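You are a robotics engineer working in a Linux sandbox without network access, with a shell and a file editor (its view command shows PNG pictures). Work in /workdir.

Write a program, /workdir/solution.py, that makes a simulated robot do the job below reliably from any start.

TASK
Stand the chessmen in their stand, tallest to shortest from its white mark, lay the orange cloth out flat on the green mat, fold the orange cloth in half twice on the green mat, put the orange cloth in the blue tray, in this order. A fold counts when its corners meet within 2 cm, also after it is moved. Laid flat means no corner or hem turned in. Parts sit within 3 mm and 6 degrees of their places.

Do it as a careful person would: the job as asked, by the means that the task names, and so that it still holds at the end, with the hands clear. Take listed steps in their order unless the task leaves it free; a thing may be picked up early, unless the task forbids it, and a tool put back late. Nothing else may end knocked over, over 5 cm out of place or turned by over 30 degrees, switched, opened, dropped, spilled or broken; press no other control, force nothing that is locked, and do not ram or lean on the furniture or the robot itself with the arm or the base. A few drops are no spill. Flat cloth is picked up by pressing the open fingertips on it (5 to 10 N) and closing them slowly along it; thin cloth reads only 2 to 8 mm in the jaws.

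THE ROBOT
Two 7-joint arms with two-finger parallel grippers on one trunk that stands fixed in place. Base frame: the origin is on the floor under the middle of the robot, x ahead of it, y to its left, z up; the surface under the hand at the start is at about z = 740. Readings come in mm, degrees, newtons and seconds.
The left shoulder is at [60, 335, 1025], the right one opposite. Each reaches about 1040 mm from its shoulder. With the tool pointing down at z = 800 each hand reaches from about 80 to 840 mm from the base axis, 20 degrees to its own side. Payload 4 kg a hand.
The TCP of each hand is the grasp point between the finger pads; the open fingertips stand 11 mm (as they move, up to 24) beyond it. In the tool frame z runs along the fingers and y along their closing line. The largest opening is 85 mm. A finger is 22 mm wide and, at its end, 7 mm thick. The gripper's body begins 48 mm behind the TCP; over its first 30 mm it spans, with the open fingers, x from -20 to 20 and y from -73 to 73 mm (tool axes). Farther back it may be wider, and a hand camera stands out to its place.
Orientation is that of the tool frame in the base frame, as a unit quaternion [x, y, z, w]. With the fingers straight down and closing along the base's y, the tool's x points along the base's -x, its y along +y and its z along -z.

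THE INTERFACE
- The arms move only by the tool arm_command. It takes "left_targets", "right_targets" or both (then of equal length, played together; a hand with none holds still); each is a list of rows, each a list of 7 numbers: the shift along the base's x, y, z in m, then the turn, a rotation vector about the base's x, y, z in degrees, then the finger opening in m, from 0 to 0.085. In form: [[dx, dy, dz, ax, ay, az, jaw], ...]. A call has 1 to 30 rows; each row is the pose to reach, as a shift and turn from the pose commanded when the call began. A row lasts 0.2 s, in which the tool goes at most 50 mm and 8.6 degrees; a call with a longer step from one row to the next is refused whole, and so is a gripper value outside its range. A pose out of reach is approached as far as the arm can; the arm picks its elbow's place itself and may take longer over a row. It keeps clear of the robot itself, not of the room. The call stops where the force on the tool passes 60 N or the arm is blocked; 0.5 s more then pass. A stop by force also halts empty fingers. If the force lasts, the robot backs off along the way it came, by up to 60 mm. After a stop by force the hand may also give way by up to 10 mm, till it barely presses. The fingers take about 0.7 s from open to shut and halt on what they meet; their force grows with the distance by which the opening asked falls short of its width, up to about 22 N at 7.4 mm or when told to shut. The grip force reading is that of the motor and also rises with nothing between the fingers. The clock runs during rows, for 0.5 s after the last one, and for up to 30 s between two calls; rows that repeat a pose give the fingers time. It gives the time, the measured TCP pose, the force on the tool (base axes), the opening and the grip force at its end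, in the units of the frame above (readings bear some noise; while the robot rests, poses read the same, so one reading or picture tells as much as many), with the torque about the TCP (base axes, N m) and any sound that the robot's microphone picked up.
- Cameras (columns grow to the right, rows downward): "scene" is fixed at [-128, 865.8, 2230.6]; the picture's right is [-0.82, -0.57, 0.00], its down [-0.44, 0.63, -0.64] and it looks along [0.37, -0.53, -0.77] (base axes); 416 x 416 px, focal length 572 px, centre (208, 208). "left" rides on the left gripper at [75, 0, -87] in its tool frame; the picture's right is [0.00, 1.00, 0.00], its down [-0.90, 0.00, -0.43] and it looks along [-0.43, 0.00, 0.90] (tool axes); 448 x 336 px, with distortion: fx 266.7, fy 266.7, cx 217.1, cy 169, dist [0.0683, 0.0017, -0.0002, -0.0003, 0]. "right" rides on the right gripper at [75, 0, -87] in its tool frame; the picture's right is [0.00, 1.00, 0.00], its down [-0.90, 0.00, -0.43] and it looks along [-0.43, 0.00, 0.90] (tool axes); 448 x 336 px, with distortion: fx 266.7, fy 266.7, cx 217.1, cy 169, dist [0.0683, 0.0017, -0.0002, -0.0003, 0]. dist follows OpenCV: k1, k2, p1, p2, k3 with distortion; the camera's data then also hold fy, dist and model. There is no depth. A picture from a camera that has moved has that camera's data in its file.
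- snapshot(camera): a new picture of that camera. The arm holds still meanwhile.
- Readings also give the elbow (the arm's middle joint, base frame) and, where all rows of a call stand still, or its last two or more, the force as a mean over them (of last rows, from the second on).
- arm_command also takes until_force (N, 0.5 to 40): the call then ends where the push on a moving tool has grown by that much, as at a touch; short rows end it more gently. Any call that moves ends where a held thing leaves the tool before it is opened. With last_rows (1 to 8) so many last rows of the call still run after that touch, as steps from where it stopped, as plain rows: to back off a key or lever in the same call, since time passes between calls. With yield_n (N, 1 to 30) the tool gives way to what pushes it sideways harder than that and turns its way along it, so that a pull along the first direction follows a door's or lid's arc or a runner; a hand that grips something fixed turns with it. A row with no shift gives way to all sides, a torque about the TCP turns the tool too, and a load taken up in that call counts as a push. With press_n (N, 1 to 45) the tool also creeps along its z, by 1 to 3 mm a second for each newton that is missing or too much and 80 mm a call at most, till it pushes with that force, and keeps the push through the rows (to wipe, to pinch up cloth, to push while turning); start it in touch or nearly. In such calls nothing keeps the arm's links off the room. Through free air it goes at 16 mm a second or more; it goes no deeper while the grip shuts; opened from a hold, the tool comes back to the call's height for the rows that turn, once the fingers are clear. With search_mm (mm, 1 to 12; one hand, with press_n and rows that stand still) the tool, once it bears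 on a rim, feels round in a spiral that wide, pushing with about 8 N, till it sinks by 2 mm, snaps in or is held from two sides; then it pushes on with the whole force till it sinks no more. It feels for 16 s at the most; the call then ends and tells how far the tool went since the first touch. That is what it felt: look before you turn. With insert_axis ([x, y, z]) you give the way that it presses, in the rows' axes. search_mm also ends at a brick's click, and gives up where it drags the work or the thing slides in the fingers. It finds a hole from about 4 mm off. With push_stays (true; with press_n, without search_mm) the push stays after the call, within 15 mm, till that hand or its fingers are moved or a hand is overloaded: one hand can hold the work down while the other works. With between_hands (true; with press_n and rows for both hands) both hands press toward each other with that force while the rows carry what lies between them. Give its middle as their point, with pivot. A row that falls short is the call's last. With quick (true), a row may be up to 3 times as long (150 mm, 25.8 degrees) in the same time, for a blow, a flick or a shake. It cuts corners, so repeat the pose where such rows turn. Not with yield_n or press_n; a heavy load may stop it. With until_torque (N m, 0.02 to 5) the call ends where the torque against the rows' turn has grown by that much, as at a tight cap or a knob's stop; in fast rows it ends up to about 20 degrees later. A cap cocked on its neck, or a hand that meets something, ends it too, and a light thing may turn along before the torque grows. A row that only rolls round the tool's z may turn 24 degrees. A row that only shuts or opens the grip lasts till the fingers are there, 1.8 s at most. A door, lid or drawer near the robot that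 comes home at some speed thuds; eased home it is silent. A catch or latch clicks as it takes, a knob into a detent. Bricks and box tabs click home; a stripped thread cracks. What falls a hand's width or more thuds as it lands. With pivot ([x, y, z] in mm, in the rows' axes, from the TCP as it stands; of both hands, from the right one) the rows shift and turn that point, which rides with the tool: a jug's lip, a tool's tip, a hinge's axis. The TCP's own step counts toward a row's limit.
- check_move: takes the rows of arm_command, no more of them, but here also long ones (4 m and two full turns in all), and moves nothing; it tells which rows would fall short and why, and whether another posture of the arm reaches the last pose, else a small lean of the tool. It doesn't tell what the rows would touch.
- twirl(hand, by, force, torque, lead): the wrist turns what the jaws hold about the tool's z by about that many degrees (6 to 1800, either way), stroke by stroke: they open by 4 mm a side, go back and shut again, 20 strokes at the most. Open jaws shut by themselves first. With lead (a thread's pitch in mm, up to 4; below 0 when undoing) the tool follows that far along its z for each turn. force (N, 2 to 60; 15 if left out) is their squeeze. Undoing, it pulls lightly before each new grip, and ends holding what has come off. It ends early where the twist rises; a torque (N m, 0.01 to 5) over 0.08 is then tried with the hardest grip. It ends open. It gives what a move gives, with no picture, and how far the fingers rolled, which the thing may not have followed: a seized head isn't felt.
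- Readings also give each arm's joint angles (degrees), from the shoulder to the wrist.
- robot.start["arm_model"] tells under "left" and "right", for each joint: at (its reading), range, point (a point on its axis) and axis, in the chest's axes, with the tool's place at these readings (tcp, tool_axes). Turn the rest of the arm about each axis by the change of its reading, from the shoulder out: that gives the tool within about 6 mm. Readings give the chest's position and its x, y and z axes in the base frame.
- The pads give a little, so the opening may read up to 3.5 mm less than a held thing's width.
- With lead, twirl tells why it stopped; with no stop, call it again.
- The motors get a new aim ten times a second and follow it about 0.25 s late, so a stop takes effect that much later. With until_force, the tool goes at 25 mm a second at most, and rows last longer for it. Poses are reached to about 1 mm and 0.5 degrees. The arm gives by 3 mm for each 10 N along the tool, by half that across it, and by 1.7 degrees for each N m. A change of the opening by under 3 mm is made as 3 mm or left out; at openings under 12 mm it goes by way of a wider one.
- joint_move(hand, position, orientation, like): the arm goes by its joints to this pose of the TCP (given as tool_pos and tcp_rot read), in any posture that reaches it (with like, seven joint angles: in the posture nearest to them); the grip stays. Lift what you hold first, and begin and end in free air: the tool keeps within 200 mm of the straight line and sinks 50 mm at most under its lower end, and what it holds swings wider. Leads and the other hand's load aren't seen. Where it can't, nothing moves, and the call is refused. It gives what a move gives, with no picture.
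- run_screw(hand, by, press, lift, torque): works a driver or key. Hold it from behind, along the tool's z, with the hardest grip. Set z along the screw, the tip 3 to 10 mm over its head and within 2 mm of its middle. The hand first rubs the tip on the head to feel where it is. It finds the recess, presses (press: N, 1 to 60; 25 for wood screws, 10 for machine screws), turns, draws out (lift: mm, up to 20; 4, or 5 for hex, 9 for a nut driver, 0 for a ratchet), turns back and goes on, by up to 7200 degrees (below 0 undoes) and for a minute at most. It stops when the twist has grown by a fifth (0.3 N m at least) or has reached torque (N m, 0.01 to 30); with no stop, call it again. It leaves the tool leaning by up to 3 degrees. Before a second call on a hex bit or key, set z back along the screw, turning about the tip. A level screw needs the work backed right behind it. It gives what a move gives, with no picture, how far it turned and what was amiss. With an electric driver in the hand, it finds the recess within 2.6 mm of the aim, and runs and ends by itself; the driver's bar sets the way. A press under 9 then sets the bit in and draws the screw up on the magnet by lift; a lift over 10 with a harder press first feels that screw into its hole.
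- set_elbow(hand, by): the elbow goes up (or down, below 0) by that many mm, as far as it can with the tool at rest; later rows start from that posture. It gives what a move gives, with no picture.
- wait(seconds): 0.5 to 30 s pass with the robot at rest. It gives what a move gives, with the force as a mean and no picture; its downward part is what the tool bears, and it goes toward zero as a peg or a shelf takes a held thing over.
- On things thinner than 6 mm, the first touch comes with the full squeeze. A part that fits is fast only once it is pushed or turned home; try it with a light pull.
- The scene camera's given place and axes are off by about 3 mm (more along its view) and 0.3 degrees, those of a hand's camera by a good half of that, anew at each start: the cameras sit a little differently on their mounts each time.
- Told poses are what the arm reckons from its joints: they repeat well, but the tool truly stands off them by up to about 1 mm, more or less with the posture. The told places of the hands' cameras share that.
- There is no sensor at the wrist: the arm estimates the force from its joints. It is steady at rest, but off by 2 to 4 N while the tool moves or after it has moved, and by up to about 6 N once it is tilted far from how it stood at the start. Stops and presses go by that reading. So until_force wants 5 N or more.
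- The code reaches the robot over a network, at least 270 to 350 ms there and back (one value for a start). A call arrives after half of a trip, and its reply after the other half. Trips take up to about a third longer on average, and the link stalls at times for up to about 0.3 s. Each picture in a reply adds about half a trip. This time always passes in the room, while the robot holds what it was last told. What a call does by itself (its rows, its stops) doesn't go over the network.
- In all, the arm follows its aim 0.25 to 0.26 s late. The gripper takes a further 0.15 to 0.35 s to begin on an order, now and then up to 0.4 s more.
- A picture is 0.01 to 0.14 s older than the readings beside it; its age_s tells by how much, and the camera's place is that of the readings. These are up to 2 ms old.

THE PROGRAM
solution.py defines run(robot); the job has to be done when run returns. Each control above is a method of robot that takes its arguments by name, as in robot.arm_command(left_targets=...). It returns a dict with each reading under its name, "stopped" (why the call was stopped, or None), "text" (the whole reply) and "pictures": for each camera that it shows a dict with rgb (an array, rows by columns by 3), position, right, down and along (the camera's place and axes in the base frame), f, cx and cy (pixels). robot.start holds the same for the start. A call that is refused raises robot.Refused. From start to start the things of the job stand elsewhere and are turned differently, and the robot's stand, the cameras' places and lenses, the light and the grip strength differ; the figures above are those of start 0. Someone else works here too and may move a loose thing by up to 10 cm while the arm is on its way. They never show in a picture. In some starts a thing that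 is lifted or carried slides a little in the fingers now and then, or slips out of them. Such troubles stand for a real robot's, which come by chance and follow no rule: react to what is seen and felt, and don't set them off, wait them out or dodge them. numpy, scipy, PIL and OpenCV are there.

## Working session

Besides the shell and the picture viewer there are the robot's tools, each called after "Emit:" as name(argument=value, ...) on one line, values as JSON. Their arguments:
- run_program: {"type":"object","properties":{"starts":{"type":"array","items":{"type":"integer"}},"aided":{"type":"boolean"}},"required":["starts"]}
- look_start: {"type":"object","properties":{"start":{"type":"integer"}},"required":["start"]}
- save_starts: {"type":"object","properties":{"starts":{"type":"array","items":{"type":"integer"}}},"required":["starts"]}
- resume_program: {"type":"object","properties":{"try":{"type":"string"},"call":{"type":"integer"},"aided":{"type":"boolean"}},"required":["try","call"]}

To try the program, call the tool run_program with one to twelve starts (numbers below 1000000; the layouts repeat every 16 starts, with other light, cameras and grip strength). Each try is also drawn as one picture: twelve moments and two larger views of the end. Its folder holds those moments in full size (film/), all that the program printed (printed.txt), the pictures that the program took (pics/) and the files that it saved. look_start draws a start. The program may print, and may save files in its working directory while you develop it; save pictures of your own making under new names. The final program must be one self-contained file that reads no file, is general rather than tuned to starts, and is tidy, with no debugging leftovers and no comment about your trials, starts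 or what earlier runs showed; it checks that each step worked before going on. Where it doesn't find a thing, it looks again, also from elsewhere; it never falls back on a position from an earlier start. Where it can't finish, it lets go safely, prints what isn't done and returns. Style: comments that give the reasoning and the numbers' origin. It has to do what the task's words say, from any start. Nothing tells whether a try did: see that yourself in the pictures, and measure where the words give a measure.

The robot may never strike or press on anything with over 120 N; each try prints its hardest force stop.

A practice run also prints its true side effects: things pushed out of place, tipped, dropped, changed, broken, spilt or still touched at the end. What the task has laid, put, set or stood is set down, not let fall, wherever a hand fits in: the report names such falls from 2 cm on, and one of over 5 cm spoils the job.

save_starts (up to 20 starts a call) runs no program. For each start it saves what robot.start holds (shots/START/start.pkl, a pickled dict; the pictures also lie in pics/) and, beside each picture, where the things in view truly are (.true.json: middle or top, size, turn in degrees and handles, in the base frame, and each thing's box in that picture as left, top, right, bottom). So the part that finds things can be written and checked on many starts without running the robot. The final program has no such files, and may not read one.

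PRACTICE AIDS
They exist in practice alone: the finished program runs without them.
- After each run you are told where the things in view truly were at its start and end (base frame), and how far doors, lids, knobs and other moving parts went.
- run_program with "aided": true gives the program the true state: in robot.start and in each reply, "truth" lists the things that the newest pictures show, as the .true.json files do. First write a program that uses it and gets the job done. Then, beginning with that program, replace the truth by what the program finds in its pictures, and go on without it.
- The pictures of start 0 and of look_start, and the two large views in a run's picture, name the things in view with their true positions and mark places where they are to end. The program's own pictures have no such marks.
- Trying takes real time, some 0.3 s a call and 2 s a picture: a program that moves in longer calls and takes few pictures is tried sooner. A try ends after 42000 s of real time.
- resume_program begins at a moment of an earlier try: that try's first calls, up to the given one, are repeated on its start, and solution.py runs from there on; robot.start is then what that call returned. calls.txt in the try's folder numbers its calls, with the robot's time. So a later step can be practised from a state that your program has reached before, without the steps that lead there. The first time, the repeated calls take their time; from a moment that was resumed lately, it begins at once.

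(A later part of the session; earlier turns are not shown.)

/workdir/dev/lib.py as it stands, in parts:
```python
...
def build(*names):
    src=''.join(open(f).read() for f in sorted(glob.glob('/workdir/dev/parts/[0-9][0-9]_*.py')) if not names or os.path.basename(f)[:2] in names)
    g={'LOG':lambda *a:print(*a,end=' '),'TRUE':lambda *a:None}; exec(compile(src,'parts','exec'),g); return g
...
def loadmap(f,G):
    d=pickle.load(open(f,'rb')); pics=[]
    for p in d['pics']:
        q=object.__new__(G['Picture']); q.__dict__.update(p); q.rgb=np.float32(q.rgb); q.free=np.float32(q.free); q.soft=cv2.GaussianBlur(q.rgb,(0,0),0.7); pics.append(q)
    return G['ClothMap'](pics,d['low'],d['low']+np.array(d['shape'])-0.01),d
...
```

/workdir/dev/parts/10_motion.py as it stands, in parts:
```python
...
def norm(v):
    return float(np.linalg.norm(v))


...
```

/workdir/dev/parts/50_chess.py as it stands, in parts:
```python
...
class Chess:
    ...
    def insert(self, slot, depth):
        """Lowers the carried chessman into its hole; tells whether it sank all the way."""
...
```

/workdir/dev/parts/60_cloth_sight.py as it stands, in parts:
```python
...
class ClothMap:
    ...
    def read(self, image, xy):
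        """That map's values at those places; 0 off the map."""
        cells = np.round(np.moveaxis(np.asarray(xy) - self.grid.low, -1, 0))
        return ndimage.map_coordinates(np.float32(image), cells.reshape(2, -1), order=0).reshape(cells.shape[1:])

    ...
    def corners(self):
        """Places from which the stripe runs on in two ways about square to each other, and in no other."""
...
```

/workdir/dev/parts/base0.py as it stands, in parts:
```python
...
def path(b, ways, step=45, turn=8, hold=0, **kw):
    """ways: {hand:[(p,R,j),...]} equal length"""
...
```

```bash
cd /workdir; grep -v "  go \|  press" runs/037_start2/log.txt | cut -c1-200; C=5 python3 dev/seq.py 037 0.8 2
```

```text
MAP 1 scan t268 open 0.97 [[[362 163] 0.99 F e2] [[362 -129] 0.99 F e1] [[657 -135] 0.99 F e2] [[657 157] 0.99 F e3] [[364 163] 0.31 F e2]] | [[[656 160 749] [362 165 745] [362 -128 745] [656 -133 746
plan left [362.1 162.9] 0.00
plan right [361.8 -129.3] 0.00
  pinch t285 l [377 138 770] y85 l1 F [5.4 2.7 7.2] w3.3 r [379 -107 770] y-92 l1 F [1.1 2. 8.3] w2.4
  lifted t287 l [375 139 794] y85 l0 F [0.6 -0.3 0.7] w2.7 r [378 -108 795] y-92 l0 F [-0.4 1.2 2.1] w2.4
lay True
  released t299 l [664 145 864] y90 l0 F [0.6 1.2 -0.4] w45.6 r [664 -106 864] y-90 l0 F [0. 0.5 2.5] w44.7
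MAP 2 scan t314 open 0.99 [[[369 -127] 0.99 F e1] [[371 167] 0.99 F e3] [[667 -128] 0.99 F e5] [[668 169] 0.99 F e3]] | [[[371 170 745] [665 168 756] [664 -124 757] [369 -126 745]] 757.00 1.00]
OUTLINE 0.99 [297.1 293.9 298.5 297. ] [] [True True True True]
plan left [371. 166.6] 0.00
plan right [368.6 -127.2] 0.00
  pinch t331 l [387 144 770] y88 l0 F [-0.2 0.6 5.9] w2.7 r [385 -106 770] y-93 l0 F [-0.2 -0.6 7.4] w2.4
  lifted t332 l [385 144 795] y88 l0 F [2.1 1. 0.2] w2.7 r [384 -106 797] y-93 l0 F [0.2 1. 0.9] w2.4
lay True
  released t344 l [664 147 864] y90 l0 F [0.9 0.7 0.2] w44.7 r [664 -107 864] y-90 l0 F [-0.2 1. 2.1] w45.3
MAP 3 scan t360 open 0.99 [[[368 164] 0.99 F e3] [[372 -132] 0.99 F e2] [[666 -128] 0.99 F e9] [[666 170] 0.99 F e3]] | [[[663 171 756] [369 166 745] [372 -130 745] [661 -121 761]] 761.00 1.00]
OUTLINE 0.99 [298.3 295.5 294. 298. ] [] [True True True True]
plan left [666.2 170.2] 17.63
plan right [666.2 -127.8] 0.00
  pinch t378 l [651 147 770] y90 l0 F [-0.9 2.6 7.1] w2.1 r [653 -105 770] y-93 l0 F [2.2 1.2 7.3] w1.5
  lifted t380 l [650 149 794] y90 l0 F [1. 0.5 0.7] w2.1 r [651 -105 795] y-93 l0 F [-1.3 1.4 2. ] w1.5
lay False
  released t392 l [361 148 864] y90 l0 F [0.2 1.2 1.3] w44.7 r [360 -108 864] y-90 l0 F [-1. 1.9 1.8] w45.3
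MAP 4 scan t408 open 1.00 [[[370 -126] 0.99 F e2] [[379 167] 0.99 F e4] [[669 -134] 0.99 F e0] [[677 163] 0.99 F e3]] | [[[380 171 745] [674 163 752] [669 -134 745] [370 -124 745]] 752.00 1.00]
OUTLINE 1.00 [298. 292.6 299. 297.1] [] [True True True True]
plan left [378.6 166.8] 0.00
plan right [370.3 -125.7] 0.00
  pinch t425 l [396 144 770] y90 l0 F [3.7 1.6 7.9] w2.7 r [388 -104 770] y-93 l0 F [1.3 0.3 5.5] w2.7
  lifted t427 l [394 145 795] y90 l0 F [0.4 0.9 -0.1] w2.7 r [386 -105 796] y-93 l0 F [-0.8 1.4 2.1] w2.7
lay True
  released t439 l [664 147 864] y90 l0 F [2.4 2.4 -0.8] w45.6 r [664 -106 863] y-90 l0 F [-0.8 0.4 1.4] w44.7
MAP 5 scan t455 open 0.99 [[[376 -126] 0.99 F e1] [[378 168] 0.99 F e3] [[671 -129] 0.99 F e8] [[677 166] 0.99 F e3]] | [[[676 169 748] [380 171 745] [376 -125 745] [666 -122 760]] 760.00 1.00]
OUTLINE 0.99 [298.3 294.3 294.9 294.9] [] [True True True True]
(344, 1720, 3)
```

View /workdir/dev/v.png

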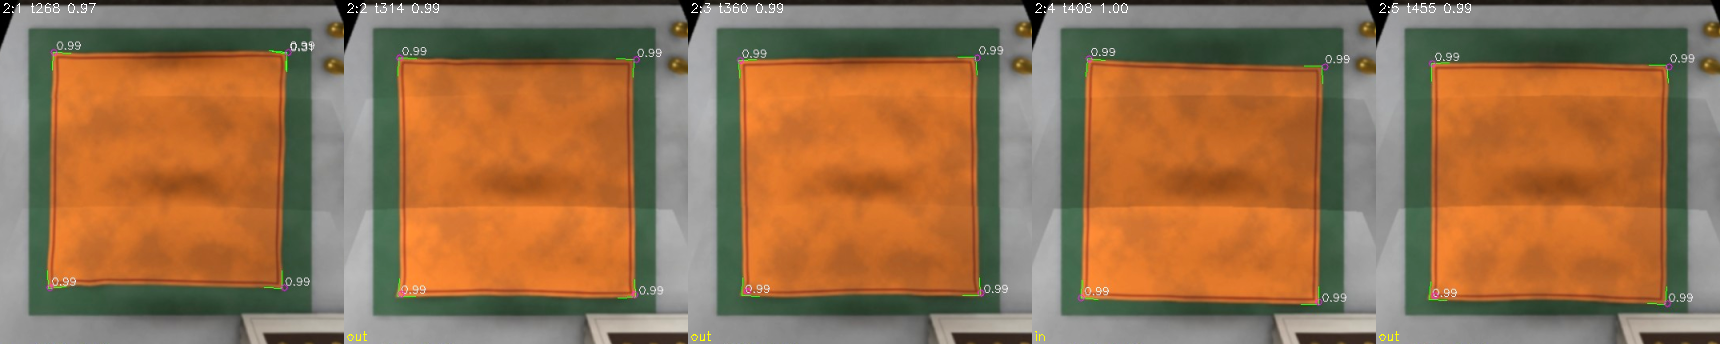

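```bash
cd /workdir && cat > dev/k2.py <<'EOF'
import sys,glob,re,numpy as np
sys.path.insert(0,'dev'); from lib import *
G=build()
for d in sorted(glob.glob(f'runs/{sys.argv[1]}_start*')):
    L=open(d+'/log.txt').read().split('\n'); k=False; w=None
    for l in L:
        if l.startswith('  lifted') and ' r [' in l: w=l.split()[-1]
        if l.startswith('kite'): k=True
        if k and l.startswith('MAP') and ' scan ' in l:
            k=False; n=int(l.split()[1]); m,dd=loadmap(d+'/map_%03d_scan.pkl'%n,G)
            end=dd['mat']+[165,-165]; T=np.array(dd['truth']['own_corners'])[:,:2] if dd['truth'] else np.zeros((4,2))
            p=m.points; dist=np.linalg.norm(p-end,axis=1); tail=p[dist.argmax()]
            cs=[c for c in m.corners() if np.linalg.norm(c.tip-tail)<25]
            print(d[9:],n,w,'len %.0f'%dist.max(),'tail',(tail-dd['mat']).round(),'score',[round(float(c.score),2) for c in cs[:1]],'true d',np.sort(np.linalg.norm(T-end,axis=1)).round())
EOF
python3 dev/k2.py 036
```

```text
start0 3 w4.0 len 171 tail [ 62. -28.] score [] true d [ 22.  58.  80. 172.]
start0 6 w3.6 len 282 tail [41. 88.] score [] true d [ 32.  91. 203. 269.]
start0 11 w1.6 len 312 tail [-44.  67.] score [] true d [111. 140. 266. 296.]
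start1 3 w2.9 len 269 tail [-27.  24.] score [0.99] true d [ 57. 130. 263. 271.]
start1 8 w2.9 len 247 tail [-54. -51.] score [] true d [ 28.  30. 219. 230.]
start10 3 w2.5 len 334 tail [-99.  39.] score [0.99] true d [ 13. 160. 219. 337.]
start10 8 w2.5 len 357 tail [-114.   58.] score [0.99] true d [ 32. 243. 245. 361.]
start10 15 w3.2 len 269 tail [-71. -35.] score [] true d [ 14.  27. 228. 243.]
start11 3 w2.4 len 315 tail [-30.  83.] score [0.99] true d [ 35. 199. 228. 318.]
start11 8 w3.6 len 376 tail [-94. 108.] score [0.99] true d [ 33. 225. 249. 381.]
start11 13 w2.8 len 357 tail [-62. 110.] score [0.99] true d [ 15. 226. 237. 359.]
start13 3 w4.4 len 319 tail [-87.  31.] score [0.99] true d [  8. 101. 238. 320.]
start13 8 w1.9 len 234 tail [20. 19.] score [0.66] true d [  7.  27. 196. 235.]
start13 14 w1.9 len 219 tail [25.  4.] score [0.8] true d [ 13.  28. 211. 221.]
start13 19 w3.0 len 142 tail [  24. -145.] score [0.9] true d [ 47.  63.  66. 142.]
start3 5 w2.8 len 297 tail [ 0. 82.] score [] true d [ 29. 107. 206. 301.]
start3 10 w2.8 len 334 tail [-78.  64.] score [] true d [ 10. 167. 192. 331.]
start3 15 w4.5 len 235 tail [-46. -61.] score [0.48] true d [ 10.  29. 225. 238.]
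start4 3 w3.5 len 304 tail [-15.  80.] score [0.99] true d [ 11. 143. 179. 306.]
start4 8 w2.4 len 318 tail [ 12. 114.] score [0.88] true d [ 22. 211. 221. 316.]
start4 13 w2.4 len 376 tail [-118.   83.] score [0.99] true d [ 34. 190. 246. 380.]
start6 3 w2.9 len 340 tail [-95.  54.] score [0.99] true d [ 23. 158. 209. 343.]
start6 8 w4.0 len 237 tail [-45. -55.] score [] true d [  6.  30. 217. 239.]
start6 12 w3.2 len 315 tail [-49.  66.] score [0.99] true d [ 34. 108. 206. 317.]
start6 17 w2.0 len 385 tail [-43. 159.] score [] true d [ 27. 176. 234. 386.]
```

```bash
cd /workdir && grep -h -B1 -A1 "  taut" runs/036_start*/log.txt | grep -v "^--" | cut -c1-190 | head -60
```

```text
  go t187 l [451 33 1058] y90 l8 F [0.8 -1.7 -0.8] w2.4 r [451 -234 1060] y-270 l8 F [-0.7 1.2 -0.4] w3.6
  taut t189 l [450 40 1060] y90 l9 F [0.8 -5. -1.2] w2.4 r [450 -242 1059] y-270 l8 F [0.8 3.4 0.2] w3.6
  go t192 l [361 36 1047] y90 l1 F [0.8 -2.8 -1.1] w2.4 r [362 -238 1048] y-270 l0 F [2.4 2.1 -0.6] w3.6
  go t306 l [451 32 1060] y90 l8 F [1.3 -1. -0.9] w2.4 r [450 -234 1059] y-90 l8 F [3. 1. 0.6] w1.6
  taut t311 l [450 66 1059] y90 l8 F [0.4 -5.7 -0.3] w2.4 r [451 -268 1059] y-90 l9 F [1.6 4.6 0.2] w1.6
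  go t313 l [362 61 1048] y90 l0 F [0.7 -4. -1.5] w2.4 r [362 -264 1047] y-90 l0 F [2.1 3.1 1.9] w1.6
  go t353 l [612 21 1074] y135 l8 F [0. -4.3 -0.7] w2.4 r [611 -184 1073] y-134 l8 F [-1. 4.1 1.5] w2.4
  taut t355 l [610 21 1074] y135 l9 F [1.2 -5.6 -1.1] w2.4 r [610 -185 1073] y-134 l9 F [0.3 3.6 1.2] w2.4
lay False {'left': 135.0, 'right': -135.0} 194.62
  go t123 l [499 -17 1059] y90 l8 F [0.1 0. 0.3] w3.1 r [499 -284 1058] y-90 l8 F [-1. 0.6 -0.3] w2.3
  taut t126 l [499 7 1060] y90 l8 F [-0.6 -3.9 -1.6] w3.1 r [500 -308 1059] y-90 l8 F [0.5 5.4 0.5] w2.3
  go t129 l [410 2 1048] y90 l0 F [-1.3 -2.6 -0.5] w3.1 r [410 -304 1048] y-90 l0 F [0.4 4.1 0. ] w2.3
  go t241 l [501 -17 1060] y90 l8 F [-1.5 0.2 -1.6] w2.9 r [499 -283 1059] y-90 l8 F [-0.3 -0.6 0.4] w2.3
  taut t244 l [499 -5 1059] y90 l9 F [-1. -3.5 -0.1] w2.9 r [500 -296 1059] y-90 l9 F [0.8 4.4 0.8] w2.3
  go t246 l [411 -10 1048] y90 l0 F [-0.2 -3.7 -1.6] w2.9 r [409 -291 1047] y-90 l0 F [0.2 3.6 0.1] w2.3
  go t281 l [656 -24 1075] y135 l14 F [-2.5 1.7 -0.3] w2.9 r [660 -233 1073] y-135 l8 F [-0.2 -0.1 0.2] w2.1
  taut t284 l [658 0 1074] y135 l12 F [-1.3 1.9 -1.8] w2.9 r [659 -258 1074] y-135 l8 F [-0.5 -0.1 0.3] w2.1
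lay False {'left': 135.0, 'right': -135.0} 245.85
  go t123 l [549 33 1060] y90 l8 F [-1. 0. -0.5] w2.2 r [549 -234 1058] y-90 l8 F [0.4 -0.6 0. ] w2.5
  taut t127 l [549 78 1059] y90 l8 F [0.1 -4.3 -1.1] w2.2 r [549 -278 1060] y-90 l8 F [-1.5 2.3 -0.2] w2.5
  go t130 l [459 73 1047] y90 l0 F [0. -0.9 -0.9] w2.2 r [458 -273 1048] y-90 l0 F [0.9 0.1 -1.6] w2.5
  go t231 l [549 33 1058] y90 l8 F [0.4 -0.9 -2.1] w2.2 r [549 -234 1059] y-90 l8 F [0.7 2.3 0.3] w2.5
  taut t235 l [549 78 1060] y90 l8 F [0. -0.7 -1.3] w2.2 r [550 -278 1059] y-90 l8 F [-0.8 2.6 1.7] w2.5
  go t238 l [459 73 1048] y90 l0 F [0.8 0.7 -1.4] w2.2 r [458 -273 1048] y-90 l0 F [1.2 1.6 -1. ] w2.5
  go t397 l [548 32 1060] y90 l8 F [0.2 -2.3 -1. ] w3.2 r [548 -233 1059] y-90 l8 F [0.3 3. -0.6] w3.2
  taut t400 l [547 47 1060] y89 l9 F [-1.2 -5.2 -0.3] w3.2 r [549 -248 1059] y-90 l9 F [1. 4.2 -0.5] w3.2
  go t403 l [461 43 1048] y90 l0 F [-0.5 -4.9 -0.3] w3.2 r [459 -244 1048] y-90 l0 F [0.8 4.8 1.3] w3.2
  go t436 l [705 24 1075] y135 l17 F [-0.3 0.1 -1. ] w3.2 r [707 -185 1074] y-135 l10 F [0.2 1.1 0.2] w1.1
  taut t439 l [705 49 1075] y135 l15 F [-0.2 -1.6 0.6] w3.2 r [707 -209 1075] y-135 l10 F [0.4 2.7 0.5] w1.1
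lay False {'left': 135.0, 'right': -135.0} 245.05
  go t135 l [502 83 1059] y90 l8 F [0.8 0.1 0.3] w2.4 r [500 -184 1058] y-90 l8 F [0.4 0.2 -0.3] w2.4
  taut t139 l [501 126 1059] y90 l8 F [2. -3.5 -0.3] w2.4 r [502 -229 1060] y-90 l8 F [-0.7 2.7 -1.8] w2.4
  go t142 l [411 122 1048] y90 l0 F [1.3 -4.1 -0.8] w2.4 r [410 -224 1047] y-90 l0 F [-1.6 1.8 -1.2] w2.4
  go t255 l [501 83 1058] y90 l8 F [0.5 -1. 0.7] w2.4 r [501 -185 1059] y-90 l8 F [0.4 0.5 -1.8] w3.6
  taut t260 l [501 127 1059] y90 l8 F [1. -1.1 0.5] w2.4 r [501 -230 1060] y-90 l8 F [-0.1 1.1 -0.5] w3.6
  go t262 l [412 122 1047] y90 l0 F [1.8 -0.4 0.4] w2.4 r [411 -224 1048] y-90 l0 F [-0.7 -0.2 -1.3] w3.6
  go t372 l [502 82 1058] y90 l8 F [3. -0.8 0.2] w2.0 r [501 -184 1059] y-90 l8 F [0.6 0.1 -0.6] w2.8
  taut t376 l [501 128 1059] y90 l8 F [1.2 -2.4 0.5] w2.0 r [501 -230 1059] y-90 l8 F [-1.2 1.4 -1.1] w2.8
  go t379 l [411 122 1048] y90 l0 F [1.1 -1.6 -1.2] w2.0 r [411 -224 1048] y-90 l0 F [0.3 0.2 -0.7] w2.8
  go t133 l [400 34 1059] y90 l8 F [1.8 -1.2 -1.8] w1.5 r [400 -233 1059] y-90 l8 F [1.2 -1.1 0.4] w4.1
  taut t138 l [400 78 1059] y90 l8 F [0.7 -3.3 -0.5] w1.5 r [400 -277 1059] y-90 l8 F [0.7 1.9 0.1] w4.1
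  go t140 l [310 73 1047] y90 l0 F [1.4 -0.7 0.3] w1.5 r [310 -273 1048] y-90 l0 F [0.9 1.4 -0.7] w4.1
  go t243 l [396 22 1061] y-41 l9 F [-0.5 -25.2 -2.8] w2.2 r [399 -220 1061] y-89 l10 F [3.2 22.9 0.9] w1.5
  taut t245 l [393 19 1062] y-41 l10 F [1.6 -10.4 -1.2] w1.9 r [398 -217 1062] y-89 l11 F [2.3 8.5 1.6] w1.5
  go t247 l [311 12 1048] y-42 l0 F [1.3 -7.1 -0.5] w1.9 r [310 -214 1048] y-90 l0 F [0.7 8.3 1.9] w1.5
  go t284 l [560 24 1073] y-30 l8 F [0.1 0.6 -0.5] w1.9 r [560 -182 1073] y-135 l8 F [0.7 0.1 1.3] w1.9
  taut t288 l [560 50 1074] y-28 l8 F [1.2 -0.3 -0.4] w1.9 r [560 -207 1074] y-135 l8 F [0.8 -0.1 0.3] w1.9
lay False {'left': -30.14125466850833, 'right': -135.0} 246.54
  go t372 l [394 17 1063] y-41 l11 F [0.2 -31.6 -2. ] w2.2 r [397 -211 1061] y-89 l11 F [1.8 31.9 1.5] w1.9
  taut t375 l [397 26 1064] y-40 l12 F [0.4 -8. -0.8] w1.9 r [394 -196 1068] y-91 l17 F [1.1 9.6 2. ] w1.9
 > stops so far: 1
  go t178 l [403 181 1059] y90 l8 F [0.2 0.6 0.8] w5.9 r [402 -84 1059] y-270 l8 F [1. 0. -2.] w2.5
  taut t182 l [402 227 1059] y90 l8 F [-0.5 -1.8 1. ] w5.9 r [402 -129 1059] y-270 l8 F [-1.3 1.4 -1. ] w2.5
  go t185 l [312 222 1048] y90 l0 F [-0.4 -0.4 1.9] w5.9 r [312 -124 1048] y-270 l0 F [0.8 1.8 -0.6] w2.5
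  go t312 l [402 182 1059] y90 l8 F [-0.5 -0.3 1.4] w1.7 r [402 -85 1059] y-90 l8 F [0.8 0.6 -1.9] w2.8
  taut t317 l [402 227 1059] y90 l8 F [-0.7 -1.7 1.1] w1.7 r [402 -130 1059] y-90 l8 F [1.3 1. 0.7] w2.8
  go t319 l [312 222 1048] y90 l0 F [0.1 -1.2 1.8] w1.7 r [311 -124 1048] y-90 l0 F [0.1 -0.1 0. ] w2.8
  go t129 l [450 85 1059] y90 l8 F [-1.5 0.7 -0.6] w1.1 r [450 -182 1059] y-90 l8 F [1.5 1.6 -2. ] w3.2
  taut t134 l [450 128 1060] y90 l8 F [-1.6 -3.5 0. ] w1.1 r [450 -225 1060] y-90 l8 F [0.4 6.8 -2.2] w3.2
  go t136 l [361 124 1047] y90 l0 F [-1.8 -2.3 -0.9] w1.1 r [360 -220 1048] y-90 l1 F [1.8 3.6 0. ] w3.2
```

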